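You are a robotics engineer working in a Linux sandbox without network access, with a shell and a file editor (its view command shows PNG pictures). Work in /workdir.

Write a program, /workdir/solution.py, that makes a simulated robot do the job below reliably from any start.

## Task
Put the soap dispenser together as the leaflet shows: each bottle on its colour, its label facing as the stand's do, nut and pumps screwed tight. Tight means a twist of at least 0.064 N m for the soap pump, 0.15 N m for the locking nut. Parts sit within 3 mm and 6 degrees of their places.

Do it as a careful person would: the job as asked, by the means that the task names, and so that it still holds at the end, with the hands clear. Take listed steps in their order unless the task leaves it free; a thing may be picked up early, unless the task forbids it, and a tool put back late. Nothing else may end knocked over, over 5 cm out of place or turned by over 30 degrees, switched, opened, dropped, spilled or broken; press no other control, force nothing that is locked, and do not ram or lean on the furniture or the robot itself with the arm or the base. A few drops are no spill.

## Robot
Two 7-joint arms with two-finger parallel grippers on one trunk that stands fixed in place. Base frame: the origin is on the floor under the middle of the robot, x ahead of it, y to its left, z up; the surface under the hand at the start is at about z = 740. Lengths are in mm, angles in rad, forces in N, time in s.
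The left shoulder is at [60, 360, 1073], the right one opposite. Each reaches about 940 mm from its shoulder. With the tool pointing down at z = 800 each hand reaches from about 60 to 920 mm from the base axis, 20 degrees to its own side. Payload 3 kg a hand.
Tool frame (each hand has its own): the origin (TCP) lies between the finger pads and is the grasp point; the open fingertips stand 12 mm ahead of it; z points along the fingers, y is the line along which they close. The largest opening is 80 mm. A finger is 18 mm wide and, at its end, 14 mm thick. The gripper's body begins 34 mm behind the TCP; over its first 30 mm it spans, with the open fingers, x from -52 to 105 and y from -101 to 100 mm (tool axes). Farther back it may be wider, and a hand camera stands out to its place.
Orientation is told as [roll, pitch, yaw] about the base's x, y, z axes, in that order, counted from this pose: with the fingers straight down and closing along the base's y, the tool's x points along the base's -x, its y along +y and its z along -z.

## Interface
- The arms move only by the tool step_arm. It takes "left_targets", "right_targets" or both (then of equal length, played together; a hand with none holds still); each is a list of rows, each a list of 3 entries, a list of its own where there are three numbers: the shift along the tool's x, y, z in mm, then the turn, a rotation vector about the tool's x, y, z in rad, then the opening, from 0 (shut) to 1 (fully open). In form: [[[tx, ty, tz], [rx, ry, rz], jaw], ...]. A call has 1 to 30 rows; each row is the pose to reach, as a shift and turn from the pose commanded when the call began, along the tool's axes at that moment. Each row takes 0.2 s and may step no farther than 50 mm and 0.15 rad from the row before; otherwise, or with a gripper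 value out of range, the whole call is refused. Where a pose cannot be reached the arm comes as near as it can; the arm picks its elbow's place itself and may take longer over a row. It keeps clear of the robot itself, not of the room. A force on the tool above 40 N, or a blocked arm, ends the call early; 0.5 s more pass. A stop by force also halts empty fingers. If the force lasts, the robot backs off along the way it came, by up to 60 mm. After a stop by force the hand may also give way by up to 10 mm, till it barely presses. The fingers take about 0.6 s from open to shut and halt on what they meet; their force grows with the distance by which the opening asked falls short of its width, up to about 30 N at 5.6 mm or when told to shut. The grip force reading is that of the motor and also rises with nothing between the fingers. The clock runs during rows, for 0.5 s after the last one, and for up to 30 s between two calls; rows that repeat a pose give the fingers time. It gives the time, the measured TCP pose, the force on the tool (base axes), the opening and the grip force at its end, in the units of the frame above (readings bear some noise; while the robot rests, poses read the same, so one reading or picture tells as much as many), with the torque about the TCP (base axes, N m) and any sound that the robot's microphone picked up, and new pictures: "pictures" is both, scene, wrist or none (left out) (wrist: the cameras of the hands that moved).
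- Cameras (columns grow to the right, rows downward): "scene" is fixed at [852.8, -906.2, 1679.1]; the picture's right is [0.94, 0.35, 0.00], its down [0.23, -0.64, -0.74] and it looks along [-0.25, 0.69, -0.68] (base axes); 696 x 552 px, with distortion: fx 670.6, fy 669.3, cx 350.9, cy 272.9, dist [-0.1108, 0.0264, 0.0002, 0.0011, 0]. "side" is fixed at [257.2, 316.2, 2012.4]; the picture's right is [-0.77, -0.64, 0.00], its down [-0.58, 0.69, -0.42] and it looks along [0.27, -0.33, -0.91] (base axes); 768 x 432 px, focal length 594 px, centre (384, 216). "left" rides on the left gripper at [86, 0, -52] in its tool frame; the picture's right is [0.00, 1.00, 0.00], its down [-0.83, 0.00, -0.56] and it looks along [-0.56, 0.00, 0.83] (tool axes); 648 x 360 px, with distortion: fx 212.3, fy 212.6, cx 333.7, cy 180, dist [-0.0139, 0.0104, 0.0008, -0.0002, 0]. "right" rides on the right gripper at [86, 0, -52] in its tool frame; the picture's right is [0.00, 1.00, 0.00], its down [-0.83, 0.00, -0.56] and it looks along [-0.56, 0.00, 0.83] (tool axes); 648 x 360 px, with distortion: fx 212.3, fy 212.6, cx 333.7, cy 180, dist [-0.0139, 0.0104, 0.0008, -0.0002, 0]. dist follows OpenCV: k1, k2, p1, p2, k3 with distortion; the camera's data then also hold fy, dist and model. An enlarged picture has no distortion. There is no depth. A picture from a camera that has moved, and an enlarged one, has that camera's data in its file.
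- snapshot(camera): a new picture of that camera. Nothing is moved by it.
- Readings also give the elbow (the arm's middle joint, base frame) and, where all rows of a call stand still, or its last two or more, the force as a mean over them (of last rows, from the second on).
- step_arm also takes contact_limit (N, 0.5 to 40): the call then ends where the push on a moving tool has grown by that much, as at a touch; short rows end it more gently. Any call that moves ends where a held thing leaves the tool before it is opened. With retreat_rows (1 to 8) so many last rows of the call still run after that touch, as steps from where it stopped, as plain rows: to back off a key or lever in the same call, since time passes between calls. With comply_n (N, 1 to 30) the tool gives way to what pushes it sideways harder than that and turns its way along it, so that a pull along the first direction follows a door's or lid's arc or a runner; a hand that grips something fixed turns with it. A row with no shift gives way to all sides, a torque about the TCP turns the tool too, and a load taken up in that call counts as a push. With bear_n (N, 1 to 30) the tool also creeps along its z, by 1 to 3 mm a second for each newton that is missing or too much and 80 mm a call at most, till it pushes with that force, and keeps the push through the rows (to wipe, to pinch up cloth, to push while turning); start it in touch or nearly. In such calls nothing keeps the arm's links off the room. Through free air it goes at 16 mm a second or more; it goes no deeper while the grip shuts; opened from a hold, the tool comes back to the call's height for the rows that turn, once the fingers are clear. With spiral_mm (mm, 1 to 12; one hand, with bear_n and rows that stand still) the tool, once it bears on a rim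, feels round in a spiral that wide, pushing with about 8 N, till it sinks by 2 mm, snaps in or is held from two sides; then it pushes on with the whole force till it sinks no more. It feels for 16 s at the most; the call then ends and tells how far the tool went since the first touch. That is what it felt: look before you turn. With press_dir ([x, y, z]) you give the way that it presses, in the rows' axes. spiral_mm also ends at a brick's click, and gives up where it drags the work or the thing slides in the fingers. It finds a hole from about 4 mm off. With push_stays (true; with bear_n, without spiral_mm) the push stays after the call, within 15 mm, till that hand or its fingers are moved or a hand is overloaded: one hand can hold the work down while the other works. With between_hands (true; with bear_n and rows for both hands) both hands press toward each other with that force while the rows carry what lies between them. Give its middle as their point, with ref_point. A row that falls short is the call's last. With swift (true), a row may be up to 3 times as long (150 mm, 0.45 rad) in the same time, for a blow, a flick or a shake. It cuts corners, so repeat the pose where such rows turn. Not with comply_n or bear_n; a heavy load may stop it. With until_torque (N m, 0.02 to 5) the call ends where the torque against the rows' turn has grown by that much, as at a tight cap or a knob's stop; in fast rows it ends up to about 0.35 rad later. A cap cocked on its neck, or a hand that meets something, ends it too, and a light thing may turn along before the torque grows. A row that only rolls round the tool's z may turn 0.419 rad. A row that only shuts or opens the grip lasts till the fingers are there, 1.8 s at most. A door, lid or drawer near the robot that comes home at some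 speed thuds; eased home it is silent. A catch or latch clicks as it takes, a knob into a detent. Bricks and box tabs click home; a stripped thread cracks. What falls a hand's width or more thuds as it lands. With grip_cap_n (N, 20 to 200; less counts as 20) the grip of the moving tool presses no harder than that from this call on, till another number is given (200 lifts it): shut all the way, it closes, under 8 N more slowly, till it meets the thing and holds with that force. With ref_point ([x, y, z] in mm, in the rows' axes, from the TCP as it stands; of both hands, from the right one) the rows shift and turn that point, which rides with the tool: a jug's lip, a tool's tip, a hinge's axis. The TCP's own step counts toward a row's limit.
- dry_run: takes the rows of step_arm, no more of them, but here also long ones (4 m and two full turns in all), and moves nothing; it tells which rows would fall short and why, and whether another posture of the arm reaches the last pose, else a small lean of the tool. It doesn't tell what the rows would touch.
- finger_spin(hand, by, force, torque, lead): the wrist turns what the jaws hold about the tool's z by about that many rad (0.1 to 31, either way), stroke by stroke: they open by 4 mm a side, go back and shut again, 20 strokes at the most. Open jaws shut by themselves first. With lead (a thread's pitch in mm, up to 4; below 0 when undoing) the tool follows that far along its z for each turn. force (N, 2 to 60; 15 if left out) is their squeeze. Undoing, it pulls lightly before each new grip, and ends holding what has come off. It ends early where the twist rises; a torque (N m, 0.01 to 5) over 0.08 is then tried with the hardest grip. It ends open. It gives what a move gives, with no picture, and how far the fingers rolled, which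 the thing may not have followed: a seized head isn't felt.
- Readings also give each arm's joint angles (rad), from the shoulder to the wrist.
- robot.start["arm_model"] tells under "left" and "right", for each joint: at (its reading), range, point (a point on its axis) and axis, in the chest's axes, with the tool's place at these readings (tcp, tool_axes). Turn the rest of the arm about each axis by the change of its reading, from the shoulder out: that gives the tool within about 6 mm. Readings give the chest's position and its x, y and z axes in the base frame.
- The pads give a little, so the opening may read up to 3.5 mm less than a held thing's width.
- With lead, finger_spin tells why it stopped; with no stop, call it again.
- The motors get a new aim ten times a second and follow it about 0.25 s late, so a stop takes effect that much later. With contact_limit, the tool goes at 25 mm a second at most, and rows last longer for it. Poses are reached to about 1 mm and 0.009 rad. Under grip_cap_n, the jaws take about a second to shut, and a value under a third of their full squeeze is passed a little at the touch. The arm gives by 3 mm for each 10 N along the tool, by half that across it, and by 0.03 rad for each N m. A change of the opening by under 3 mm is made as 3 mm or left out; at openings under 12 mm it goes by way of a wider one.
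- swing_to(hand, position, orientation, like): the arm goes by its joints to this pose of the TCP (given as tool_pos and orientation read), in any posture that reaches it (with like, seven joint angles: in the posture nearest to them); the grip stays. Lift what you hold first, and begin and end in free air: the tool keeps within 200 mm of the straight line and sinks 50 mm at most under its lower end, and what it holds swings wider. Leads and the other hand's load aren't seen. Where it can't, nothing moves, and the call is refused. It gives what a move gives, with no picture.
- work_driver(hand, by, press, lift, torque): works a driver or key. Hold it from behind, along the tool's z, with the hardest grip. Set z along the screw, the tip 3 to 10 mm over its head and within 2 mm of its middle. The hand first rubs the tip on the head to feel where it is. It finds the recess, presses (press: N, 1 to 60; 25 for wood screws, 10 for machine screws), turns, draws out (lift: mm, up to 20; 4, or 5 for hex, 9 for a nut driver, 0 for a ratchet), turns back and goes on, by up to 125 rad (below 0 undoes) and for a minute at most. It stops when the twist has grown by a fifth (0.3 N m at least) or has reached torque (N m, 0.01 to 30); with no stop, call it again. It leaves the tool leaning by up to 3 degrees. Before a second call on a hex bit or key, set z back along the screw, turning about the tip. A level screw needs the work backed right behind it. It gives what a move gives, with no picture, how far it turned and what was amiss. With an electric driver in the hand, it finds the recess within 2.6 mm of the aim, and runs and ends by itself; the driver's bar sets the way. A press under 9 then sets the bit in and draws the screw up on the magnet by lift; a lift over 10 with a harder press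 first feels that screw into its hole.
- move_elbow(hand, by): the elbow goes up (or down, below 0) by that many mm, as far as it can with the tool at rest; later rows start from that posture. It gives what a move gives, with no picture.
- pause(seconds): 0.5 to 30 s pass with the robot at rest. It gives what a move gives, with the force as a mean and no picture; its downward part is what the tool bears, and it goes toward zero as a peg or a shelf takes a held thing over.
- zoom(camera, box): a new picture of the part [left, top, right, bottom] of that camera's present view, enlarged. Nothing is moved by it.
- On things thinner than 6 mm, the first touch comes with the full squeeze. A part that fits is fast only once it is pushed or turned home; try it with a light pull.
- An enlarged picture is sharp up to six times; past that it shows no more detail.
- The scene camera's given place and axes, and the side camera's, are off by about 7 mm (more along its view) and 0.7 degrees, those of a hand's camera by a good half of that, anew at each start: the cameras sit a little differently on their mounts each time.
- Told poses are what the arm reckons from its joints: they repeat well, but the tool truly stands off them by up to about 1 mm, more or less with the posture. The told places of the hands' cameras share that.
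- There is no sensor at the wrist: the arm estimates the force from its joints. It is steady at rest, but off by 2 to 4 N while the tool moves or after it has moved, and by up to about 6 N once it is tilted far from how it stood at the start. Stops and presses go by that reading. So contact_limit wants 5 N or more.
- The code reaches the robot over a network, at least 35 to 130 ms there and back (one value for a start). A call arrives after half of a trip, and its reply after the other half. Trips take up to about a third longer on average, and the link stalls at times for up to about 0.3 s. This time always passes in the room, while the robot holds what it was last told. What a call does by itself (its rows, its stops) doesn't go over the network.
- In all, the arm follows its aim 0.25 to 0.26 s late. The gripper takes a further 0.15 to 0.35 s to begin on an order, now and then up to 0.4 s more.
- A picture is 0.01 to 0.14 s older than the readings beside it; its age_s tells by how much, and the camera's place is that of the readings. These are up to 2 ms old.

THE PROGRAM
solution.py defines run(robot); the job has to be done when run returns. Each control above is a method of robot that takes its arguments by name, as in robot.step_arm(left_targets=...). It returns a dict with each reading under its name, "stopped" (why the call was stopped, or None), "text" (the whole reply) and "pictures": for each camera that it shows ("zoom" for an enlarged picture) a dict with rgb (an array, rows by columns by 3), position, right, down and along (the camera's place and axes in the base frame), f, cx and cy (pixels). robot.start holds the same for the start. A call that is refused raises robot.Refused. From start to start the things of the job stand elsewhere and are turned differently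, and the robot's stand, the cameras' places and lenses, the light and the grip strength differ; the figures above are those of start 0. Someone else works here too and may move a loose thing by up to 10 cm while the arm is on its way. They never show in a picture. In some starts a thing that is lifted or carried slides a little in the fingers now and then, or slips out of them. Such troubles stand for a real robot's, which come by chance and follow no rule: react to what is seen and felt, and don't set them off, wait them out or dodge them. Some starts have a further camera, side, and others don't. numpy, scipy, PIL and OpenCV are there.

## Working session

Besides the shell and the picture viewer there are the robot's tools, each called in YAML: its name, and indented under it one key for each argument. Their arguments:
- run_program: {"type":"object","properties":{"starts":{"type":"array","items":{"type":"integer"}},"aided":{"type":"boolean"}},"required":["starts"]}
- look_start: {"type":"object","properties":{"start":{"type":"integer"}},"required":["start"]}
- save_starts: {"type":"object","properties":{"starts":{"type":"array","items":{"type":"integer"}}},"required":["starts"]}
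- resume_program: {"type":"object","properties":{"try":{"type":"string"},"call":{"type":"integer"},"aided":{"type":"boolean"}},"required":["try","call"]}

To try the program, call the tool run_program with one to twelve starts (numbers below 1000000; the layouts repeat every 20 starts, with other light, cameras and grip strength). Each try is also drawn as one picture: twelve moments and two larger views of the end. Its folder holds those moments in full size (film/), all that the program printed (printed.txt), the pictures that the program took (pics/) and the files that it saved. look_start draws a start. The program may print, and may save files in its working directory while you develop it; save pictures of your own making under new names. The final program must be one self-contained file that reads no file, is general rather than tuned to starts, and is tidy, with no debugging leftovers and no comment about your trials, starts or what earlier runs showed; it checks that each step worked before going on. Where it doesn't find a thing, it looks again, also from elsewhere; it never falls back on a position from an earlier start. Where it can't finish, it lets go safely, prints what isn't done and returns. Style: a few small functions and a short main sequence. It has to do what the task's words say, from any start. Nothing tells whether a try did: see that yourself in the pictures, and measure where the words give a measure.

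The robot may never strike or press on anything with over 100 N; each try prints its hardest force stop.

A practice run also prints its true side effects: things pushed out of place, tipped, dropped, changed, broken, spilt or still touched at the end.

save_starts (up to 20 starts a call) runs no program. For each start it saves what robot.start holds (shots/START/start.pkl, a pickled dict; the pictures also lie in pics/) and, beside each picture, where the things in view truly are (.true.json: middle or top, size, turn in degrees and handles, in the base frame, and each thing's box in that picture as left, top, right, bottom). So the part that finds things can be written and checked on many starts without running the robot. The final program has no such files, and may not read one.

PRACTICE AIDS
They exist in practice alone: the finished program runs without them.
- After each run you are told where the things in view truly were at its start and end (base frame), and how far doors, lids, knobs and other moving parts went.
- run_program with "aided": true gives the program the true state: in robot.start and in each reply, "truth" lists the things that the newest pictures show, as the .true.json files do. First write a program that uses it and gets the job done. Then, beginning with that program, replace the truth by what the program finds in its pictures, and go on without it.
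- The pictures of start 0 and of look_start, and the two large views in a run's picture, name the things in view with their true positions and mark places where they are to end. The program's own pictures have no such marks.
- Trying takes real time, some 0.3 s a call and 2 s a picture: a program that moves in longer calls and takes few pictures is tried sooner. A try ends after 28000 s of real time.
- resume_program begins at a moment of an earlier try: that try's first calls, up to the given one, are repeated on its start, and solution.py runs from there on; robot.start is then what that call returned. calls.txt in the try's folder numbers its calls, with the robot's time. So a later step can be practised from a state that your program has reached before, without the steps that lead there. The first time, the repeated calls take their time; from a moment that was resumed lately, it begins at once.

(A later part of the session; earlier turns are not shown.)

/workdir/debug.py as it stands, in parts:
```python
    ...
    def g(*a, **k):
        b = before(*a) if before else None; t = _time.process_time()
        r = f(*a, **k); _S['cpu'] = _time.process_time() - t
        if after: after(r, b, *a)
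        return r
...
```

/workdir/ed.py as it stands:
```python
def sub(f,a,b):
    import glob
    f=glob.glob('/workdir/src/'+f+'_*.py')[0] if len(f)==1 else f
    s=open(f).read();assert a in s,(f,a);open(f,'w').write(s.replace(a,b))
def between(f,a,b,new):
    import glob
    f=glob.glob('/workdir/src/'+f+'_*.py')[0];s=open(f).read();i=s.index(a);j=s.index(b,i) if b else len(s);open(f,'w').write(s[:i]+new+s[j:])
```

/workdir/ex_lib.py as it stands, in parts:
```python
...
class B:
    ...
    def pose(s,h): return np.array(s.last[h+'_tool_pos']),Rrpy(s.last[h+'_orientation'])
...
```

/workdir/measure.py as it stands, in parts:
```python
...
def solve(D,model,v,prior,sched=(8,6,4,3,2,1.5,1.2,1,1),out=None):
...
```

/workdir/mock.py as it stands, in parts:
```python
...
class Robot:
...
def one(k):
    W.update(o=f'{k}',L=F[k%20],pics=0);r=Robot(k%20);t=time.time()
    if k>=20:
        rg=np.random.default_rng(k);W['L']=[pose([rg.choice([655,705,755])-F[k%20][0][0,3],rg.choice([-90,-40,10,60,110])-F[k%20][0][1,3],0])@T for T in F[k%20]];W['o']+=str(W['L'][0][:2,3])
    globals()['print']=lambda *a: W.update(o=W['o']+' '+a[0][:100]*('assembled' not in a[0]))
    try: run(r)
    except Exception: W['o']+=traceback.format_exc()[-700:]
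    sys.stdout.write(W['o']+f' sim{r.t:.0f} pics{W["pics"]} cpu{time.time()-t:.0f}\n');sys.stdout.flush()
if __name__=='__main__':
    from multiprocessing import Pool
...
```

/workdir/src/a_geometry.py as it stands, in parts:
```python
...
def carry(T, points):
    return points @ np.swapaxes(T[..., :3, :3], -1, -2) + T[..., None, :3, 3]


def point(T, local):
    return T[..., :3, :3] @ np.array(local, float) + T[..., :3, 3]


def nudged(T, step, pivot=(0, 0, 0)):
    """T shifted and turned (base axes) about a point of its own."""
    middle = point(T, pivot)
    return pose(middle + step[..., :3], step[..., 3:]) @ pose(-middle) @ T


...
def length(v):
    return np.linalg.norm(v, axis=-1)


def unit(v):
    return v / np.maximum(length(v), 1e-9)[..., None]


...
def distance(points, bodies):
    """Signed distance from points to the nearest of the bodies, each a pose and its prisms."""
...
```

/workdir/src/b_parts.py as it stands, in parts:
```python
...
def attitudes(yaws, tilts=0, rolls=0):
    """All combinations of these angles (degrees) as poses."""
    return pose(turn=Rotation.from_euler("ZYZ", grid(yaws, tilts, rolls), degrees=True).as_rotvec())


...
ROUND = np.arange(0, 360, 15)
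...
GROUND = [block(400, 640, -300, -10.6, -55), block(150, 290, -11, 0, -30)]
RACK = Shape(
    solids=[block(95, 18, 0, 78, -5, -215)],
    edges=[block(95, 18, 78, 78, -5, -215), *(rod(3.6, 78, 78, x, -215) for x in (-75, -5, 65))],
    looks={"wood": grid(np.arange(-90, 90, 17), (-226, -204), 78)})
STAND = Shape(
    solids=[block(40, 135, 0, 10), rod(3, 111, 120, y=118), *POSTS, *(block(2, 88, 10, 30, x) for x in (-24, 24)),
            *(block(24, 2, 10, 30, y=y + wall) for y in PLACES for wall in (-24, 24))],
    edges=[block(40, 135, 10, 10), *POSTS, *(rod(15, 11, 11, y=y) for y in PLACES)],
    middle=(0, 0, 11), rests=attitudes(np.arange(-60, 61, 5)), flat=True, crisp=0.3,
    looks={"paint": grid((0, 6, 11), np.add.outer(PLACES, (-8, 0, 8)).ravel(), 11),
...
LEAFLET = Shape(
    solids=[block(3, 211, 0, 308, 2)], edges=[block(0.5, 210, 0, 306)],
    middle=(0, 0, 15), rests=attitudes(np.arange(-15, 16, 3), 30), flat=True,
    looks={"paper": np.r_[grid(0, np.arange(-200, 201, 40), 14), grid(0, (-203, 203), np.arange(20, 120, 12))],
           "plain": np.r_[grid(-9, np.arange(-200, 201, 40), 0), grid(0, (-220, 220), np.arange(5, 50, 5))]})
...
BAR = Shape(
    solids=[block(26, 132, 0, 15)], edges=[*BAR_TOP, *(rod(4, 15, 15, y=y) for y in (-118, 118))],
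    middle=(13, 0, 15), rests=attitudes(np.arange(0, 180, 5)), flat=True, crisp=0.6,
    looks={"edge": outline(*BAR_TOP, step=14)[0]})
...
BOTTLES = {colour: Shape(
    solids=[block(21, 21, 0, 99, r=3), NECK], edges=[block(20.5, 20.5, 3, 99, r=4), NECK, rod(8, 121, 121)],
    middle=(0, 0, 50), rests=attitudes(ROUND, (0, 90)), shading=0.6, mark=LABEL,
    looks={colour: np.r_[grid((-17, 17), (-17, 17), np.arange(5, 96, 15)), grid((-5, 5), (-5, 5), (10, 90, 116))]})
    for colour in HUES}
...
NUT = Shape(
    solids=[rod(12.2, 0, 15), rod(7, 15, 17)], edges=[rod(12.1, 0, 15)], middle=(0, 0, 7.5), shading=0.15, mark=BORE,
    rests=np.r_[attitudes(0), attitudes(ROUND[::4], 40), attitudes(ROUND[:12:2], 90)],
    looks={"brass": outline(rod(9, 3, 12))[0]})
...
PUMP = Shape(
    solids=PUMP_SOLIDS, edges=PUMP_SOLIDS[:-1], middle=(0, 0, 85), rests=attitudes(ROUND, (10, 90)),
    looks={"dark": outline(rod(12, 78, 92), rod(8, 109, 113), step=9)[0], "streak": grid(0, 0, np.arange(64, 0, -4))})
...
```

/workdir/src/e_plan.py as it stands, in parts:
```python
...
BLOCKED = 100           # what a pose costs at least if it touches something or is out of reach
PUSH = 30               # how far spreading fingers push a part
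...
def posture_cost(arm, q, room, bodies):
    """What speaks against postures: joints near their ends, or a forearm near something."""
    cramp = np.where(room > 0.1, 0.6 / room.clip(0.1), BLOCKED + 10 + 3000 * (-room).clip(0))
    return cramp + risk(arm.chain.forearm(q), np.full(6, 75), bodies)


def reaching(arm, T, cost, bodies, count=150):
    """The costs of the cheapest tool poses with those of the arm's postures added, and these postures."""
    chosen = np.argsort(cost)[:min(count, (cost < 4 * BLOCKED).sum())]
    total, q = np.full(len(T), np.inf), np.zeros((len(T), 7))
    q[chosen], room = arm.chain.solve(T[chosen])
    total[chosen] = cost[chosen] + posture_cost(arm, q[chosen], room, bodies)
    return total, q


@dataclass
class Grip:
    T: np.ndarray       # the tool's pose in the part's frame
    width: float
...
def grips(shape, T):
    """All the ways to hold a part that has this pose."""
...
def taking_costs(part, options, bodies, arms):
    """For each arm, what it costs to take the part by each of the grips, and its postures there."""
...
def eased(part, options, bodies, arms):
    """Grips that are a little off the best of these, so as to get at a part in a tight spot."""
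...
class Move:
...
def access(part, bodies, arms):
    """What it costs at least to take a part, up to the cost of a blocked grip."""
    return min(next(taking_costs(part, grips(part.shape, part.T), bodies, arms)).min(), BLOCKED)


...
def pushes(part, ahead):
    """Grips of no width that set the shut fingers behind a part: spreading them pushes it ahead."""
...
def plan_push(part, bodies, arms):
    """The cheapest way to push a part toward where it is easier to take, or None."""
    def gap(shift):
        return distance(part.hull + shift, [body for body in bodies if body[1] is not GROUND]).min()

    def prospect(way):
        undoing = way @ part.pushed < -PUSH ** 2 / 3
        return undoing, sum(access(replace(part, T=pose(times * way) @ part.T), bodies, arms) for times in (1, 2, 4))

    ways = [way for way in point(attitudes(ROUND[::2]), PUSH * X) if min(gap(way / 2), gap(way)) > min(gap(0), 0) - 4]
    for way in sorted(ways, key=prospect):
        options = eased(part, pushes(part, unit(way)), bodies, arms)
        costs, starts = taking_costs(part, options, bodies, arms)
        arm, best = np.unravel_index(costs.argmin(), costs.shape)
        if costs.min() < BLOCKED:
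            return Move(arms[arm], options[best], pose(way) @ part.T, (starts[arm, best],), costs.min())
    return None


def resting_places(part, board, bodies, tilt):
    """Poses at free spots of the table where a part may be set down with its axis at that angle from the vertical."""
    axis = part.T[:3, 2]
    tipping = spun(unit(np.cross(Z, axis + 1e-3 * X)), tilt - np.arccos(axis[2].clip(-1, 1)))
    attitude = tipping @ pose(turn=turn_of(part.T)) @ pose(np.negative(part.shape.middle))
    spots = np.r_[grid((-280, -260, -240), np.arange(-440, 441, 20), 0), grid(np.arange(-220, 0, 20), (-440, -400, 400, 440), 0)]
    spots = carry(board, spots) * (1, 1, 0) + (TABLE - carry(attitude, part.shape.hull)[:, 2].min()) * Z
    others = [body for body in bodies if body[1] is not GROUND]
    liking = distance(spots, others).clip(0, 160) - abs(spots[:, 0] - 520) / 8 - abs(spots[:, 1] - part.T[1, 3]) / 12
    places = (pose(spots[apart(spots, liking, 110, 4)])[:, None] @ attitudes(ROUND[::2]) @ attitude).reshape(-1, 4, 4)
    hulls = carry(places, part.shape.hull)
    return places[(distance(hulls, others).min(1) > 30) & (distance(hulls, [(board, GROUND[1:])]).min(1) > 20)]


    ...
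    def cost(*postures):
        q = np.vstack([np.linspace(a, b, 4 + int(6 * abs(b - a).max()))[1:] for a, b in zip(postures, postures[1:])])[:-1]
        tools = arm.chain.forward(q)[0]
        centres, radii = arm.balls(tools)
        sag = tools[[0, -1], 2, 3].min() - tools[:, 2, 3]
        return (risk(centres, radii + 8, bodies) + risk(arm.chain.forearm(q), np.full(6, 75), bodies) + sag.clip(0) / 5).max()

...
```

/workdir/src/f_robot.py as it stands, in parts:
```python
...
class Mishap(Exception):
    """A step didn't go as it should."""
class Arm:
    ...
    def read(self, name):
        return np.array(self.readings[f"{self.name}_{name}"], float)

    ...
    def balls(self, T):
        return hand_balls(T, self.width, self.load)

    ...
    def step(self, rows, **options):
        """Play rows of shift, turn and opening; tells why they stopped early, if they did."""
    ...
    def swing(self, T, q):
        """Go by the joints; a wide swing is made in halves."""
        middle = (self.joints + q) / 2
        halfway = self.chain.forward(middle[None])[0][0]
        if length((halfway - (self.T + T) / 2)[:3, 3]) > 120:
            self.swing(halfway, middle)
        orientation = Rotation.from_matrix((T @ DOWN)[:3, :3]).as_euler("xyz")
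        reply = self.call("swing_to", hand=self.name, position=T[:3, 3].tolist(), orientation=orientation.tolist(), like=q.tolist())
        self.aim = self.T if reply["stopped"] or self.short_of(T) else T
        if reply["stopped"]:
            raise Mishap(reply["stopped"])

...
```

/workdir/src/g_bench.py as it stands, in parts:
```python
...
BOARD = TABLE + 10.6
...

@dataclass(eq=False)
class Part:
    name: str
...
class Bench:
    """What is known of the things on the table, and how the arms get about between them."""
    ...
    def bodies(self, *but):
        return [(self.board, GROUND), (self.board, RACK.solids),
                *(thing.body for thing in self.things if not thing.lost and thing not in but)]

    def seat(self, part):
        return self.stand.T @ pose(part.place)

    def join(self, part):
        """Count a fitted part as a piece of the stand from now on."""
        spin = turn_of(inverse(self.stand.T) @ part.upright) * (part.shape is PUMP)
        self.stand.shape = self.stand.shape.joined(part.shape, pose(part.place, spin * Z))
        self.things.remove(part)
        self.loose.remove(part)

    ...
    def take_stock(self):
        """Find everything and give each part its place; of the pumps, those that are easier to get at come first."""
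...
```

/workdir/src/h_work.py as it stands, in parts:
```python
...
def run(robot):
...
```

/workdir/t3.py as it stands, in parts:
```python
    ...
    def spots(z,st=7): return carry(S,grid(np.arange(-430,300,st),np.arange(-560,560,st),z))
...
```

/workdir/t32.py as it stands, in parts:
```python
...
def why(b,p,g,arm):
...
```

```bash
cd /workdir && python3 - <<'E'
from ed import *
sub('e','''        options = eased(part, pushes(part, unit(way)), bodies, arms)
        costs, starts = taking_costs(part, options, bodies, arms)
        arm, best = np.unravel_index(costs.argmin(), costs.shape)
        if costs.min() < BLOCKED:
            return Move(arms[arm], options[best], pose(way) @ part.T, (starts[arm, best],), costs.min())
''','''        if options := pushes(part, unit(way)):
            options = eased(part, options, bodies, arms)
            costs, starts = taking_costs(part, options, bodies, arms)
            arm, best = np.unravel_index(costs.argmin(), costs.shape)
            if costs.min() < BLOCKED:
                return Move(arms[arm], options[best], pose(way) @ part.T, (starts[arm, best],), costs.min())
''')
E
cat > newlay.py <<'E'
"""mock on made-up layouts: parts drawn from different layouts, jittered"""
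import mock,sys
from mock import *
SH=[None,LEAFLET,BAR,*BOTTLES.values(),NUT,PUMP,PUMP,PUMP]
F0=dict(enumerate(F)) if isinstance(F,list) else dict(F)
def layout(k):
    rg=np.random.default_rng(k)
    S=pose([rg.choice([655,655,705,755]),rg.choice([-90,-40,10,60,110]),BOARD])
    def rel(j,i): return pose((S-F0[j][0])[:3,3]*(1,1,0))@F0[j][i]
    L=[S,rel(rg.integers(20),1)];B=[(S,RACK.solids),(S,STAND.solids),(L[1],LEAFLET.solids)]
    for i in range(2,10):
        sh=SH[i]
        while 1:
            T=rel(rg.integers(20),i if i in(2,6) else rg.integers(3,6) if i<6 else rg.integers(7,10))
            inrack=sh is PUMP and T[2,2]>.7
            if not inrack and not (sh is BAR and rg.random()<.5):
                T=nudged(T,np.r_[rg.uniform(-30,30,2),0,0,0,rg.uniform(-.3,.3) if sh is BAR else rg.uniform(-3.2,3.2)],sh.middle)
                for _ in range(4): T=pose(-distance(carry(T,sh.hull),[(S,GROUND)]).min()*Z)@T
            b=balls(sh.solids);c=carry(T,b[:,:3])
            if (distance(c,B[inrack:])-b[:,3]).min()>(3 if sh is PUMP else 14): break
        L.append(T);B.append((T,sh.solids))
    return L
def one(k):
    L=layout(k);W.update(o=f'{k} {L[0][:2,3].astype(int).tolist()}',L=L,pics=0);r=Robot(k%20)
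    def pr(a):
        if 'assembled' not in a:
            p=W['b'].loose[0];W['o']=W['o'].replace(' SEARCH','').split(' MISHAP')[0][:200]+f' FAIL {p.name} {(p.middle-L[0][:3,3]).round().tolist()} axis{p.T[:3,2].round(1).tolist()} '+a[8:70]
    mock.print=pr
    _p=persist
    def pers(name,tries,step,*a):
        def st(*a):
            if W['o'].count('get at')>5 and step is mock.install: raise Mishap('gave up')
            return step(*a)
        return _p(name,tries,st,*a)
    mock.persist=pers
    try: mock.run(r)
    except Exception: W['o']+=' FAIL '+traceback.format_exc()[-500:]
    open('newlay.txt','a').write(W['o']+'\n')
if __name__=='__main__':
    from multiprocessing import Pool
    open('newlay.txt','w')
    Pool(2).map(one,range(int(sys.argv[1]),int(sys.argv[2])) if sys.argv[1]!='-' else map(int,sys.argv[2:]),1)
E
python3 newlay.py 0 160; wc -l newlay.txt; grep -E "FAIL|MISHAP|PUSH|SWING|SHORT" newlay.txt | cut -c1-260
```

```text
0 newlay.txtmultiprocessing.pool.RemoteTraceback: 
"""
Traceback (most recent call last):
  File "/workdir/newlay.py", line 24, in one
    L=layout(k);W.update(o=f'{k} {L[0][:2,3].astype(int).tolist()}',L=L,pics=0);r=Robot(k%20)
  File "/workdir/newlay.py", line 20, in layout
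    if (distance(c,B[inrack:])-b[:,3]).min()>(3 if sh is PUMP else 14): break
                   ~^^^^^^^^^
TypeError: slice indices must be integers or None or have an __index__ method
"""

The above exception was the direct cause of the following exception:

Traceback (most recent call last):
  File "/workdir/newlay.py", line 42, in <module>
    Pool(2).map(one,range(int(sys.argv[1]),int(sys.argv[2])) if sys.argv[1]!='-' else map(int,sys.argv[2:]),1)
    ~~~~~~~~~~~^^^^^^^^^^^^^^^^^^^^^^^^^^^^^^^^^^^^^^^^^^^^^^^^^^^^^^^^^^^^^^^^^^^^^^^^^^^^^^^^^^^^^^^^^^^^^^^
TypeError: slice indices must be integers or None or have an __index__ method
```

```bash
cd /workdir && sed -i 's/B\[inrack:\]/B[int(inrack):]/' newlay.py && python3 newlay.py 0 160; wc -l newlay.txt; grep -E "FAIL|MISHAP|PUSH|SWING|SHORT" newlay.txt | cut -c1-260
```

```text
Still running in the background as job /tmp/bash_jobs.1000/52c1069de6da (pid 3487).
```

```bash
cat /tmp/bash_jobs.1000/52c1069de6da/stdout | sed 's/ SEARCH//g' | cut -c1-300 | head -50
```

```text
160 newlay.txt
2 [755, -40] ye:l42/45 bl:r42/0 gr:l42/0 gr:l42/0 gr:l42/0 gr:l42/0 gr:l42/0 gr:l42/0 gr:l42/0 gr:l42/0 gr:l42/0 gr:l42/0 gr:l42/0 gr:l42/0 gr:l42/0 gr:l42/0 gr:l42/0 gr:l42/0 gr:l42/0 gr:l42/0 gr:l42 FAIL green bottle [-120.0, 400.0, 39.0] axis[0.0, 0.0, 1.0]
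3 [755, -90] ye:l42/35 bl:l42/0 bl:l42/0 bl:l42/0 bl:l42/0 bl:l42/0 bl:l42/0 bl:l42/0 bl:l42/0 bl:l42/0 bl:l42/0 bl:l42/0 bl:l42/0 bl:l42/0 bl:l42/0 bl:l42/0 bl:l42/0 bl:l42/0 bl:l42/0 bl:l42/0 bl:l42 FAIL blue bottle [-120.0, 440.0, 39.0] axis[0.0, 0.0, 1.0] 
15 [755, 60] ye:l42/0 bl:l42/44 bl:l42/0 gr:l42/0 ba:l52/0 nu:r24/0| pu:r30/24 pu:r30/35| pu:r41/0 FAIL pump [-0.0, -242.0, 88.0] axis[-0.0, -0.1, 1.0] at the pump: gave up. Not fitted: pump, pump.
18 [755, -40] ba:r52/0 ye:l42/0 bl:r42/0 gr:l42/20 gr:l42/0 gr:l42/0 gr:l42/0 gr:l42/0 gr:l42/0 gr:l42/0 gr:l42/0 gr:l42/0 gr:l42/0 gr:l42/0 gr:l42/0 gr:l42/0 gr:l42/0 gr:l42/0 gr:l42/0 gr:l42/0 gr:l4 FAIL green bottle [-120.0, 400.0, 39.0] axis[0.0, 0.0, 1.0]
20 [755, -40] ye:l42/8 bl:l42/8 gr:l42/0 gr:l42/0 gr:l42/0 gr:l42/0 gr:l42/0 gr:l42/0 gr:l42/0 gr:l42/0 gr:l42/0 gr:l42/0 gr:l42/0 gr:l42/0 gr:l42/0 gr:l42/0 gr:l42/0 gr:l42/0 gr:l42/0 gr:l42/0 gr:l42 FAIL green bottle [-120.0, 400.0, 39.0] axis[0.0, 0.0, 1.0]
17 [705, 110] pu:l13/11* FAIL yellow bottle [-163.0, 189.0, 50.0] axis[0.0, 0.0, 1.0] at the yellow bottle: gave up. Not fitted: yellow bottle, blue
25 [705, -90] pu:r30/15 ye:l42/0 bl:l42/0 gr:l42/0 gr:l42/0 gr:l42/0 gr:l42/0 gr:l42/0 gr:l42/0 gr:l42/0 gr:l42/0 gr:l42/0 gr:l42/0 gr:l42/0 gr:l42/0 gr:l42/0 gr:l42/0 gr:l42/0 gr:l42/0 gr:l42/0 gr:l4 FAIL green bottle [-60.0, 400.0, 39.0] axis[0.0, 0.0, 1.0] 
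29 [755, -90] ye:l42/0 bl:l42/20 bl:l42/0 bl:l42/0 bl:l42/0 bl:l42/0 bl:l42/0 bl:l42/0 bl:l42/0 bl:l42/0 bl:l42/0 bl:l42/0 bl:l42/0 bl:l42/0 bl:l42/0 bl:l42/0 bl:l42/0 bl:l42/0 bl:l42/0 bl:l42/0 bl:l4 FAIL blue bottle [-120.0, 440.0, 39.0] axis[0.0, 0.0, 1.0] 
22 [755, -40] pu:r5/15 FAIL yellow bottle [-137.0, 308.0, 50.0] axis[0.0, 0.0, 1.0] at the yellow bottle: gave up. Not fitted: yellow bottle, blue
32 [755, -90] ye:l42/16 ye:l42/0 bl:l42/20 bl:l42/0 bl:l42/0 bl:l42/0 bl:l42/0 bl:l42/0 bl:l42/0 bl:l42/0 bl:l42/0 bl:l42/0 bl:l42/0 bl:l42/0 bl:l42/0 bl:l42/0 bl:l42/0 bl:l42/0 bl:l42/0 bl:l42/0 bl:l FAIL blue bottle [-40.0, 440.0, 39.0] axis[0.0, 0.0, 1.0] a
48 [655, -40] pu:r13/7* ye:l42/0 bl:r42/36 bl:r42/0 gr:l42/0 ba:r52/0 nu:r24/27| pu:r5/0 pu:r30/35| pu:r30/54| pu:l30/55 SWING(r237,d48,s0)|
52 [755, 60] ye:l42/0 bl:l42/0 gr:l42/15 gr:l42/0 ba:l52/0 nu:r24/0| pu:r30/25 pu:l30/25| pu:r41/0 pu:r30/45| PUSHr7[0, -30]c12 pu:r45/16 pu:r30/25|
53 [755, -90] ba:r52/0 pu:r41/6* ye:l42/0 bl:l42/35 bl:l42/0 bl:l42/0 bl:l42/0 bl:l42/0 bl:l42/0 bl:l42/0 bl:l42/0 bl:l42/0 bl:l42/0 bl:l42/0 bl:l42/0 bl:l42/0 bl:l42/0 bl:l42/0 bl:l42/0 bl:l42/0 bl:l FAIL blue bottle [-120.0, 400.0, 39.0] axis[0.0, 0.0, 1.0] 
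58 [705, -40] ba:r52/0 ye:r42/0 bl:l42/0 gr:l42/35 gr:l42/0 ba:r52/0 nu:l24/46| pu:r30/0| pu:l30/22 SWING(r0,d59,s56)| pu:l30/55|
63 [655, 10] ye:l42/26 bl:l42/0 gr:l42/0 ba:r52/0 nu:l24/9| pu:r30/15| pu:r30/25| SWING(r0,d56,s54) pu:r30/0|
57 [655, 60] pu:r5/24 FAIL yellow bottle [30.0, 237.0, 50.0] axis[-0.0, 0.0, 1.0] at the yellow bottle: gave up. Not fitted: yellow bottle, blue
69 [655, 10] ye:l42/0 PUSHl6[30, 0]c8 PUSHl7[30, 0]c9 PUSHl12[26, 15]c15 PUSHl18[26, 15]c15 FAIL green bottle [336.0, 290.0, 12.0] axis[-0.0, -1.0, 0.0] at the green bottle: gave up. Not fitted: green bottle, lockin
72 [755, 110] pu:l45/30 nu:r24/20 PUSHl12[30, 0]c20 PUSHl12[0, -30]c13 FAIL pump [163.0, -155.0, 15.0] axis[-0.5, -0.9, -0.0] at the pump: gave up. Not fitted: pump.
101 [655, 110] ye:l42/25 ye:l42/0 bl:l42/0 gr:l42/0 ba:l52/0 nu:l24/17| pu:r30/15| pu:r30/22| SWING(r0,d33,s51) pu:r30/35 pu:r30/45|
103 [705, -40] pu:r13/1 ye:l42/0 bl:l42/16 bl:l42/0 gr:r42/0 ba:r52/0 nu:r24/3| pu:r30/15| pu:r30/47| pu:l30/45| SHORT(39)
105 [655, 60] ye:l42/0 bl:l42/25 bl:l42/0 SHORT(54) SHORT(46) SHORT(38) MISHAP(the hand met something on its way to the) gr:l42/0 ba:l52/0 nu:l24/0| pu:r30/14| pu:r30/23| pu:r30/42|
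107 [655, 60] pu:l41/0 ye:l42/0 bl:r42/35 SHORT(50) SHORT(40) SHORT(34) MISHAP(the hand met something on its way to the) bl:r42/0 gr:l42/0 ba:r52/0 nu:r24/0| pu:l30/26| pu:r5/9 pu:r30/15| pu:l30/35|
117 [655, 110] bl:l42/0 PUSHl7[-15, -26]c14 gr:l42/16* ye:l42/0 bl:l42/0 gr:r42/45 gr:l42/0 ba:l52/0 nu:l24/16| pu:r30/15| pu:r41/30 pu:r30/15| pu:l48/9 pu:r30/45|
122 [755, 110] nu:l24/20 ye:l42/0 bl:l42/0 gr:l42/35 gr:l42/0 ba:l52/0 nu:r24/0 SHORT(11)| pu:r30/46| pu:l30/20| pu:r30/8|
124 [755, 60] nu:r24/21* ye:l42/0 bl:l42/20 bl:l42/0 gr:l42/36 gr:l42/0 ba:l52/0 nu:r24/0| SWING(r0,d56,s53) pu:r30/45| pu:r41/15 pu:r30/45| pu:r41/30 pu:r30/35|
132 [755, -90] ba:r52/0 ye:l42/0 bl:r42/0 gr:l42/0 gr:l42/0 gr:l42/0 gr:l42/0 gr:l42/0 gr:l42/0 gr:l42/0 gr:l42/0 gr:l42/0 gr:l42/0 gr:l42/0 gr:l42/0 gr:l42/0 gr:l42/0 gr:l42/0 gr:l42/0 gr:l42/0 gr:l4 FAIL green bottle [-120.0, 400.0, 39.0] axis[0.0, 0.0, 1.0]
136 [755, -90] ye:r42/15 ye:r42/0 bl:r42/0 gr:r42/35 ba:r52/0 nu:r24/45| pu:r41/15 pu:r30/45| pu:r41/45 pu:r30/25 SWING(r0,d139,s72)| pu:r5/45 pu:r30/45|
147 [655, 110] ba:r52/0 nu:l24/0 ye:l42/0 bl:r42/0 gr:l42/0 ba:l52/0 nu:l24/0| pu:r30/45| pu:r41/15 pu:l30/35 SWING(r0,d62,s54)| pu:r45/15 pu:l30/45|
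142 [655, -90] pu:r30/0 FAIL yellow bottle [2.0, 264.0, 50.0] axis[0.0, -0.0, 1.0] at the yellow bottle: gave up. Not fitted: yellow bottle, blue
151 [705, 10] ba:r52/0 nu:l24/18* ye:l42/0 bl:l42/36 bl:l42/0 gr:l42/0 ba:r52/0 MISHAP(the right arm refused: reach) nu:r24/0| pu:r30/25| pu:r41/30 pu:r30/45| pu:r41/15 pu:r30/35|
155 [655, -40] ye:l42/55 bl:l42/35 bl:l42/0 gr:l42/0 ba:r52/0 nu:l24/35| pu:r30/23| pu:r30/15| SWING(r113,d24,s20) pu:r48/1 pu:r30/45|
158 [655, 110] ye:l42/0 bl:l42/15 bl:l42/0 gr:l42/35 gr:l42/0 ba:l52/0 nu:r24/8| pu:l30/24| pu:l30/32 SWING(r0,d61,s53)| pu:r30/53|
159 [755, 110] pu:r30/1 FAIL yellow bottle [96.0, 235.0, 50.0] axis[0.0, 0.0, 1.0] at the yellow bottle: gave up. Not fitted: yellow bottle, blue
157 [655, -40] PUSHl6[30, 0]c8 PUSHl10[30, 0]c13 FAIL blue bottle [293.0, 216.0, 12.0] axis[-0.6, -0.8, 0.0] at the blue bottle: gave up. Not fitted: blue bottle, green bo
```

```bash
cd /workdir && cp newlay.txt newlay0.txt; cat t32.py; cat > t41.py <<'E'
import mock,sys
from mock import *
from newlay import layout
np.set_printoptions(precision=1)
for k in map(int,sys.argv[1:]):
    L=layout(k);W.update(o='',L=L,pics=0);r=Robot(k%20);b=Bench(r);b.take_stock();S=b.board[:3,3]
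    print(k,S[:2],'leaflet',(b.leaflet.T[:3,3]-S)[:2].round())
    for p in b.loose:
        a=access(p,b.bodies(*b.loose),b.arms)
        if a>30: print('   ',p.name,(p.middle-S).round(),'axis',p.T[:3,2],'access',a)
E
python3 t41.py 15 17 22 57 69 72 142 157 159
```

```text
from stress import *
def why(b,p,g,arm):
    T=p.T@g.taking;o=''
    names=['ground','rack']+[t.name for t in b.things]
    for n,body in zip(names,b.bodies()):
        d=[]
        for w in (g.opening,80)[:1+(body[0] is not p.T and g.width==0)]:
            for rise in (0,10,22,40,70):
                c,r=hand_balls(T[None],w);x=distance(c[0]+rise*Z,[body])-r;d.append((x.min(),point(inverse(T),c[0][x.argmin()]),rise))
        m=min(d,key=lambda a:a[0])
        if m[0]<1: o+=f' {n}:{m[0]:.1f}@{m[1].round()}+{m[2]}'
    return o+f' room{arm.chain.solve(T[None])[1][0]:.2f}'
def go(k):
    b,p,_=make(k,sys.argv[1])
    for q in b.loose[1:]: q.T=pose((-500,0,0))@q.T
    bodies=b.bodies(p);o=f'{k} {p.middle-b.board[:3,3]} axis{p.T[:3,2]}\n'
    gap=lambda s:distance(p.hull+s,bodies[1:]).min()
    for way in [None]+[way for way in point(attitudes(ROUND[::2]), PUSH * X) if min(gap(way / 2), gap(way)) > min(gap(0), 0) - 4]:
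        t=time.time()
        P=grips(p.shape,p.T) if way is None else pushes(p,unit(way));options = eased(p, P, bodies, b.arms);costs, starts = taking_costs(p, options, bodies, b.arms)
        a,i=np.unravel_index(costs.argmin(), costs.shape);g=options[i];T=p.T@g.taking
        o+=f'  {way is None or way.round()} n{len(P)} cost {costs.min():.0f} t{time.time()-t:.1f} open{g.opening:.0f} z{T[:3,2].round(1)} x{T[:3,0].round(1)}'+why(b,p,g,b.arms[a])+'\n'
    return o
if __name__=='__main__':
    from multiprocessing import Pool
    print(*Pool(2).map(go,map(int,sys.argv[2:]),1))
15 [755.  60.] leaflet [146. -19.]
17 [705. 110.] leaflet [152.  10.]
    pump [ 207. -115.    4.] axis [-0.6 -0.8 -0. ] access 100
22 [755. -40.] leaflet [142.  -0.]
    pump [ 220. -340.    4.] axis [ 0.4 -0.9  0. ] access 100
57 [655.  60.] leaflet [142.   0.]
    pump [ 203. -114.    4.] axis [-0.1 -1.  -0. ] access 100
69 [655.  10.] leaflet [142.  -0.]
    green bottle [224. 260.  12.] axis [-0. -1.  0.] access 100
72 [755. 110.] leaflet [148. -19.]
    pump [ 103. -125.   15.] axis [-0.5 -0.9 -0. ] access 100
142 [655. -90.] leaflet [142.   0.]
    pump [ 198. -118.    4.] axis [-0.1 -1.  -0. ] access 100
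157 [655. -40.] leaflet [142.   0.]
    blue bottle [233. 246.  12.] axis [-0.6 -0.8  0. ] access 100
159 [755. 110.] leaflet [147. 111.]
    pump [ 145. -189.   11.] axis [-0.6 -0.7 -0.3] access 100
```

```bash
cd /workdir && cat > t42.py <<'E'
import mock,sys
from mock import *
from newlay import layout
from t32 import why
def go(a):
    k,x,y,n=map(int,a.split(','))
    L=layout(k);W.update(o='',L=L,pics=0);r=Robot(k%20);b=Bench(r);b.take_stock();S=b.board[:3,3]
    p=min(b.loose,key=lambda p:length((p.middle-S)[:2]-(x,y)))
    for q in b.loose[:n]: q.T=b.seat(q);b.join(q)
    for q in b.loose:
        if q is not p: q.T=pose((-900,0,0))@q.T
    bodies=b.bodies(p);o=f'{k} {p.middle-S} axis{p.T[:3,2]}\n'
    gap=lambda s:distance(p.hull+s,bodies[1:]).min()
    for way in [None]+[way for way in point(attitudes(ROUND[::2]), PUSH * X) if min(gap(way / 2), gap(way)) > min(gap(0), 0) - 4]:
        P=grips(p.shape,p.T) if way is None else pushes(p,unit(way))
        if not P: continue
        options = eased(p, P, bodies, b.arms);costs, starts = taking_costs(p, options, bodies, b.arms)
        a,i=np.unravel_index(costs.argmin(), costs.shape);g=options[i];T=p.T@g.taking
        o+=f'  {way is None or way.round()} w{g.width:.0f} cost {costs.min():.0f} z{T[:3,2].round(1)} x{T[:3,0].round(1)}'+why(b,p,g,b.arms[a])+'\n'
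    return o.replace('[ ','[').replace('  ',' ')
if __name__=='__main__':
    from multiprocessing import Pool
    print(*Pool(2).map(go,sys.argv[1:],1))
E
python3 t42.py 15,0,-242,6 72,103,-125,0 69,224,260,0 159,145,-189,0
```

```text
15 [ -0.1 -241.8  88.4] axis[-0. -0.1 1. ]
 True w30 cost 3 z[0.  0.1 -1. ] x[0.2 -1. -0.1] room0.92
 [30. 0. 0.] w0 cost inf z[0.  0.6 -0.8] x[-0. -0.8 -0.6] rack:-6.0@[-8. -18. 11.]+0 pump:-8.2@[ 0. -18.  3.]+70 room-1.61
 [-26. 15.  0.] w0 cost inf z[-0.3 -0.5 -0.8] x[0.4 0.7 -0.6] rack:-22.1@[-0. -27. -54.]+0 stand:-11.0@[ 4. -81. -130.]+0 pump:-7.3@[-9. -22. -10.]+40 room-2.13
 [-30.  0.  0.] w0 cost inf z[-0. -0.6 -0.8] x[0.  0.8 -0.6] ground:-5.3@[105. -9. -51.]+0 rack:-24.0@[ 0. -81. -54.]+0 stand:-17.6@[ 0.  -0. -151.]+0 pump:-8.4@[-8. -18.  3.]+70 room-0.26
 [-26. -15.  0.] w0 cost inf z[0.3 -0.5 -0.8] x[-0.4 0.7 -0.6] ground:-5.3@[105. -9. -51.]+0 rack:-36.1@[-0. -45. -54.]+0 stand:-19.2@[ -0.  0. -151.]+0 pump:-4.4@[-8. -18.  3.]+70 room-0.19
 [-15. -26.  0.] w0 cost inf z[0.5 -0.3 -0.8] x[-0.7 0.4 -0.6] rack:-22.1@[-0. -27. -54.]+0 stand:-24.5@[-0. 81. -88.]+0 pump:-8.2@[-10. -28. -16.]+40 room0.27
 [-0. -30.  0.] w0 cost inf z[0.6 -0. -0.8] x[-0.8 0. -0.6] ground:-5.3@[105. -9. -51.]+0 rack:-33.2@[ 0. -9. -54.]+0 stand:-10.1@[ 0. 81. -54.]+40 pump:-5.3@[-16. -32. -38.]+22 room0.22
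 [15. -26.  0.] w0 cost inf z[0.5 0.3 -0.8] x[-0.7 -0.4 -0.6] rack:-18.9@[0. 6. 3.]+0 pump:-7.6@[ 0. -22. -5.]+40 room-0.89
 [26. -15.  0.] w0 cost inf z[0.3 0.5 -0.8] x[-0.4 -0.7 -0.6] rack:-25.7@[ 0. 63. -54.]+0 pump:-6.8@[-16. -32. -38.]+22 room-2.08
 72 [103.3 -124.8  15. ] axis[-0.5 -0.9 -0. ]
 True w13 cost 393 z[0.4 0.4 -0.9] x[-0.8 -0.4 -0.5] room-0.09
 [30. 0. 0.] w0 cost 20 z[0.1 -0.6 -0.8] x[-0.  0.8 -0.6] room0.14
 [26. 15. 0.] w0 cost 24 z[0.2 -0. -1. ] x[0.4 -0.9 0.1] room0.16
 [15. 26. 0.] w0 cost inf z[-0.5 0.3 -0.8] x[0.7 -0.4 -0.6] ground:0.1@[ 8. -18. 11.]+0 rack:-24.6@[ 0. 45. -54.]+0 leaflet:-12.8@[78. -0. -78.]+0 pump:-1.6@[-8. -23. -5.]+0 room-1.85
 [0. 30. 0.] w0 cost 559 z[0.2 0.1 -1. ] x[-1. -0.1 -0.2] room-0.14
 [-15. 26.  0.] w0 cost 255 z[0.4 0.1 -0.9] x[0.8 0.4 0.4] room-0.04
 [-26. 15.  0.] w0 cost inf z[-0.3 -0.5 -0.8] x[0.4 0.7 -0.6] ground:0.1@[ 8. -53. 11.]+0 leaflet:-22.8@[ -4.  63. -120.]+10 pump:-1.7@[-0. -23. -5.]+0 room-2.20
 [-30.  0.  0.] w0 cost inf z[-0. -0.6 -0.8] x[0.  0.8 -0.6] ground:0.1@[ 8. -53. 11.]+0 leaflet:-22.9@[ 4.  81. -120.]+10 pump:0.2@[-8. -22. -5.]+0 room-1.51
 [-26. -15.  0.] w0 cost inf z[0.3 -0.5 -0.8] x[-0.4 0.7 -0.6] ground:-8.2@[105. -9. -51.]+0 leaflet:-20.7@[ 0. 81. -54.]+0 pump:-2.1@[ 8. -12. -5.]+0 room-0.11
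 [-15. -26.  0.] w0 cost 18 z[0.4 -0.2 -0.9] x[0.8 -0.3 0.5] room0.17
 [-0. -30.  0.] w0 cost 10 z[0.5 -0. -0.8] x[0.8 0. 0.5] room0.30
 [15. -26.  0.] w0 cost 119 z[0.3 0.2 -0.9] x[-0.8 -0.5 -0.4] room0.00
 [26. -15.  0.] w0 cost 181 z[0.2 0.2 -1. ] x[0.6 0.8 0.3] stand:-1.8@[-8. -47. 11.]+0 room0.12
 69 [224.1 259.8 12.1] axis[-0. -1. 0.]
 True w42 cost 390 z[0. -0.4 -0.9] x[0.  0.9 -0.4] room-0.09
 [30. 0. 0.] w0 cost 8 z[0. -0.4 -0.9] x[-0.  0.9 -0.4] room0.47
 [26. 15. 0.] w0 cost 9 z[0.2 -0.4 -0.9] x[-0.4 0.8 -0.4] room0.67
 [15. 26. 0.] w0 cost 215 z[0.5 -0.3 -0.8] x[-0.7 0.4 -0.6] leaflet:-3.8@[-8. -6. -5.]+22 room0.66
 [0. 30. 0.] w0 cost 7216 z[-0.7 0. -0.7] x[0.7 0.1 -0.7] leaflet:-5.6@[-41. -12. -77.]+70 room-2.02
 [-15. 26.  0.] w0 cost 6842 z[-0.7 -0.2 -0.7] x[0.6 0.3 -0.7] room-1.85
 [-26. 15.  0.] w0 cost 5913 z[0. -0.3 -1. ] x[0.5 0.8 -0.2] room-1.47
 [-30.  0.  0.] w0 cost 665 z[0.1 -0.3 -1. ] x[0.1 1. -0.3] room-0.18
 [-26. -15.  0.] w0 cost 271 z[0.4 -0.4 -0.9] x[-0.4 0.8 -0.5] room-0.05
 [-15. -26.  0.] w0 cost 10 z[0.5 -0.3 -0.8] x[-0.7 0.4 -0.6] room0.34
 [-0. -30.  0.] w0 cost 8 z[0.4 -0. -0.9] x[0.9 -0.  0.4] room0.62
 [15. -26.  0.] w0 cost 10 z[0.4 0.2 -0.9] x[-0.8 -0.5 -0.4] room0.72
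 [26. -15.  0.] w0 cost 9 z[0. -0. -1.] x[-0.5 -0.9 0. ] room0.46
 159 [145.3 -189.4  10.9] axis[-0.6 -0.7 -0.3]
 True w5 cost 558 z[0.4 0.5 -0.8] x[-0.5 -0.6 -0.6] room-0.15
 [30. 0. 0.] w0 cost 1030 z[0.1 -0.3 -0.9] x[-0.  0.9 -0.3] room-0.30
 [26. 15. 0.] w0 cost 1027 z[-0.  0.3 -0.9] x[-0.6 0.8 0.3] rack:-2.8@[ 8. -41. 11.]+0 room-0.24
 [15. 26. 0.] w0 cost 782 z[0.1 -0.1 -1. ] x[-0.9 0.5 -0.2] room-0.22
 [0. 30. 0.] w0 cost 256 z[0.4 0. -0.9] x[-0.9 -0. -0.4] room-0.05
 [-15. 26.  0.] w0 cost 422 z[0.4 0.2 -0.9] x[0.8 0.4 0.5] room-0.10
 [-26. 15.  0.] w0 cost 1067 z[0.2 0.2 -1. ] x[0.6 0.8 0.3] room-0.32
 [-30.  0.  0.] w0 cost 6058 z[0.  0.5 -0.8] x[0.1 -0.8 -0.5] room-1.98
 [-26. -15.  0.] w0 cost 6892 z[-0.4 0.5 -0.8] x[-0.4 0.7 0.6] room-2.26
 [-15. -26.  0.] w0 cost 7095 z[-0.5 0.2 -0.8] x[0.7 -0.5 -0.5] pump:-0.9@[-8. -17. 11.]+22 room-1.99
 [-0. -30.  0.] w0 cost 392 z[0.5 0. -0.9] x[0.9 0. 0.5] room-0.09
 [15. -26.  0.] w0 cost 259 z[0.3 0.2 -0.9] x[0.8 0.4 0.4] room-0.05
 [26. -15.  0.] w0 cost 299 z[0.2 0.2 -1. ] x[-0.5 -0.8 -0.3] room-0.06
```

```bash
cd /workdir && cat > e.py <<'E'
from ed import *
between('e','def reaching','@dataclass\nclass Grip','''def reaching(arm, T, cost, bodies, count=150):
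    """The costs of tool poses with those of the arm's postures added, and these postures. Dear ones are only tried in need."""
    order, total, q = np.argsort(cost), np.full(len(T), np.inf), np.zeros((len(T), 7))
    for chosen in (order[:min(count, (cost < 4 * BLOCKED).sum())], order[count:(cost < BLOCKED).sum()]):
        q[chosen], room = arm.chain.solve(T[chosen])
        total[chosen] = cost[chosen] + posture_cost(arm, q[chosen], room, bodies)
        if total.min() < BLOCKED:
            break
    return total, q


''')
sub('e','''        return undoing, sum(access(''','''        return undoing, way[0] / 10 + sum(access(''')
sub('e','''    """Poses at free spots of the table where a part may be set down with its axis at that angle from the vertical."""''',
'''    """Poses at free spots of the table where a part may be set down with its axis at that angle from the vertical.

    If it has been set out before to no avail, they lie toward the middle, where both arms reach.
    """''')
sub('e','''    liking = distance(spots, others).clip(0, 160) - abs(spots[:, 0] - 520) / 8 - abs(spots[:, 1] - part.T[1, 3]) / 12
''','''    astray = abs(spots[:, 1]) / 2 if part.aside else abs(spots[:, 1] - part.T[1, 3]) / 12
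    liking = distance(spots, others).clip(0, 160) - abs(spots[:, 0] - 520) / 8 - astray
''')
sub('f','''        """Go by the joints; a wide swing is made in halves."""''','''        """Go by the joints; a swing that goes wide or dips is made in halves."""''')
sub('f','''> 120:
            self.swing(halfway''','''> 120 or halfway[2, 3] < min(self.T[2, 3], T[2, 3]) - 35:
            self.swing(halfway''')
s=open('newlay.py').read()
s=s.replace("            if (distance(c,B","            u=c-L[1][:3,3]\n            if point(T,sh.middle)[0]>885 or ((u[:,0]>-8)&(abs(u[:,1])<205)).any(): continue\n            if (distance(c,B")
s=s.replace("        def st(*a):","        n=W['o'].count('get at')\n        def st(*a):").replace("count('get at')>5","count('get at')>n+2")
open('newlay.py','w').write(s)
E
python3 e.py; grep -h -A1 REFUSED runs/03[3-6]*/log.txt | grep REFUSED | cut -c1-330; python3 newlay.py - 2 3 15 18 20 25 29 32 53 132 48 155 105 107 151 103; sed 's/ SEARCH//g' newlay.txt | cut -c1-220
```

```text
1130 REFUSED swing_to the left arm refused: it found no way there; nothing moved
1202 REFUSED swing_to the left arm refused: it found no way there; nothing moved
469 REFUSED swing_to the right arm refused: it found no way there; nothing moved
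315 REFUSED swing_to the right arm refused: it found no way there; nothing moved
1107 REFUSED swing_to the right arm refused: it found no way there; nothing moved
284 REFUSED swing_to the right arm refused: it found no way there; nothing moved
1299 REFUSED swing_to the left arm refused: it found no way there; nothing moved
2 [755, -40] ye:l42/45 bl:r42/0 gr:l42/0 gr:l42/0 gr:r42/0 ba:r52/0 nu:r24/0| pu:r30/15| pu:r30/35| pu:r45/18 pu:r30/55|
3 [755, -90] ye:l42/35 bl:l42/0 bl:l42/0 bl:r42/0 gr:l42/20 gr:l42/0 gr:r42/0 ba:r52/0 nu:r24/0| pu:r30/45| pu:r30/0| pu:r30/55|
15 [755, 60] ye:l42/0 bl:l42/0 gr:l42/0 ba:l52/0 nu:r24/45| pu:r30/25| pu:l30/45| pu:l5/2 pu:r30/35|
18 [755, -40] ba:r52/0 ye:l42/0 bl:r42/0 gr:l42/20 gr:l42/0 gr:r42/0 ba:r52/0 nu:r24/56| pu:r30/15 pu:r30/45| pu:r30/0| pu:r30/35 pu:r30/35|
20 [755, -40] ye:l42/8 bl:l42/8 gr:l42/0 gr:l42/0 gr:r42/0 ba:r52/0 nu:r24/2| pu:r30/0| SHORT(24) pu:r30/35| pu:r41/0 pu:r30/45|
29 [755, -90] ye:l42/0 bl:l42/20 bl:l42/0 bl:r42/0 gr:r42/0 ba:r52/0 nu:r24/56| pu:r30/15| pu:r30/0| pu:r30/0 pu:r30/35|
25 [705, -90] pu:r30/15 ye:l42/0 bl:l42/0 gr:l42/0 gr:l42/0 gr:l42/0 gr:l42/0 gr:l42/0 gr:l42/0 gr:l42/0 gr:l42/0 gr:l42/0 gr:l42/0 gr:l42/0 gr:l42/0 gr:l42/0 gr:l42/0 gr:l42/0 gr:l42/0 gr:l42/0 gr:l4 FAIL green bottle [
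32 [755, -90] ye:l42/16 ye:l42/0 bl:l42/20 bl:l42/0 bl:r42/0 gr:r42/0 ba:r52/0 nu:r24/0| pu:r30/45| pu:r30/45| pu:r41/15 pu:r30/45|
53 [755, -90] ba:r52/0 pu:r41/6* ye:l42/0 bl:l42/35 bl:l42/0 bl:l42/0 bl:l42/0 bl:l42/0 bl:l42/0 bl:l42/0 bl:l42/0 bl:l42/0 bl:l42/0 bl:l42/0 bl:l42/0 bl:l42/0 bl:l42/0 bl:l42/0 bl:l42/0 bl:l42/0 bl:l FAIL blue bottle [-
132 [755, -90] ba:r52/0 ye:l42/0 bl:r42/0 gr:l42/0 gr:l42/0 gr:l42/0 gr:l42/0 gr:l42/0 gr:l42/0 gr:l42/0 gr:l42/0 gr:l42/0 gr:l42/0 gr:l42/0 gr:l42/0 gr:l42/0 gr:l42/0 gr:l42/0 gr:l42/0 gr:l42/0 gr:l4 FAIL green bottle [
48 [655, -40] pu:r13/7* ye:l42/0 bl:r42/36 bl:r42/0 gr:l42/0 ba:r52/0 nu:r24/27| pu:r5/0 pu:r30/35| pu:r30/54| pu:l30/55 SWING(r237,d48,s0)|
155 [655, -40] ye:l42/55 bl:l42/35 bl:l42/0 gr:l42/0 ba:r52/0 nu:l24/35| pu:r30/23| pu:r30/15| SWING(r113,d24,s20) pu:r48/1 pu:r30/45|
105 [655, 60] ye:l42/0 bl:l42/25 bl:l42/0 SHORT(54) SHORT(46) SHORT(38) MISHAP(the hand met something on its way to the) gr:l42/0 ba:l52/0 nu:l24/0| pu:r30/14| pu:r30/23| pu:r30/42|
107 [655, 60] pu:l41/0 ye:l42/0 bl:r42/35 bl:r42/0 gr:l42/0 ba:r52/0 nu:r24/0| pu:l30/26| pu:r30/55| pu:l30/35|
151 [705, 10] ba:r52/0 nu:l24/18* ye:l42/0 bl:l42/36 bl:l42/0 gr:l42/0 ba:r52/0 MISHAP(the right arm refused: reach) nu:r24/0| pu:r30/25| pu:r41/30 pu:r30/45| pu:r41/15 pu:r30/35|
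103 [705, -40] pu:r13/1 ye:l42/0 bl:l42/16 bl:l42/0 gr:r42/0 ba:r52/0 nu:r24/3| pu:r30/15| pu:r30/47| pu:l30/45| SHORT(39)
```

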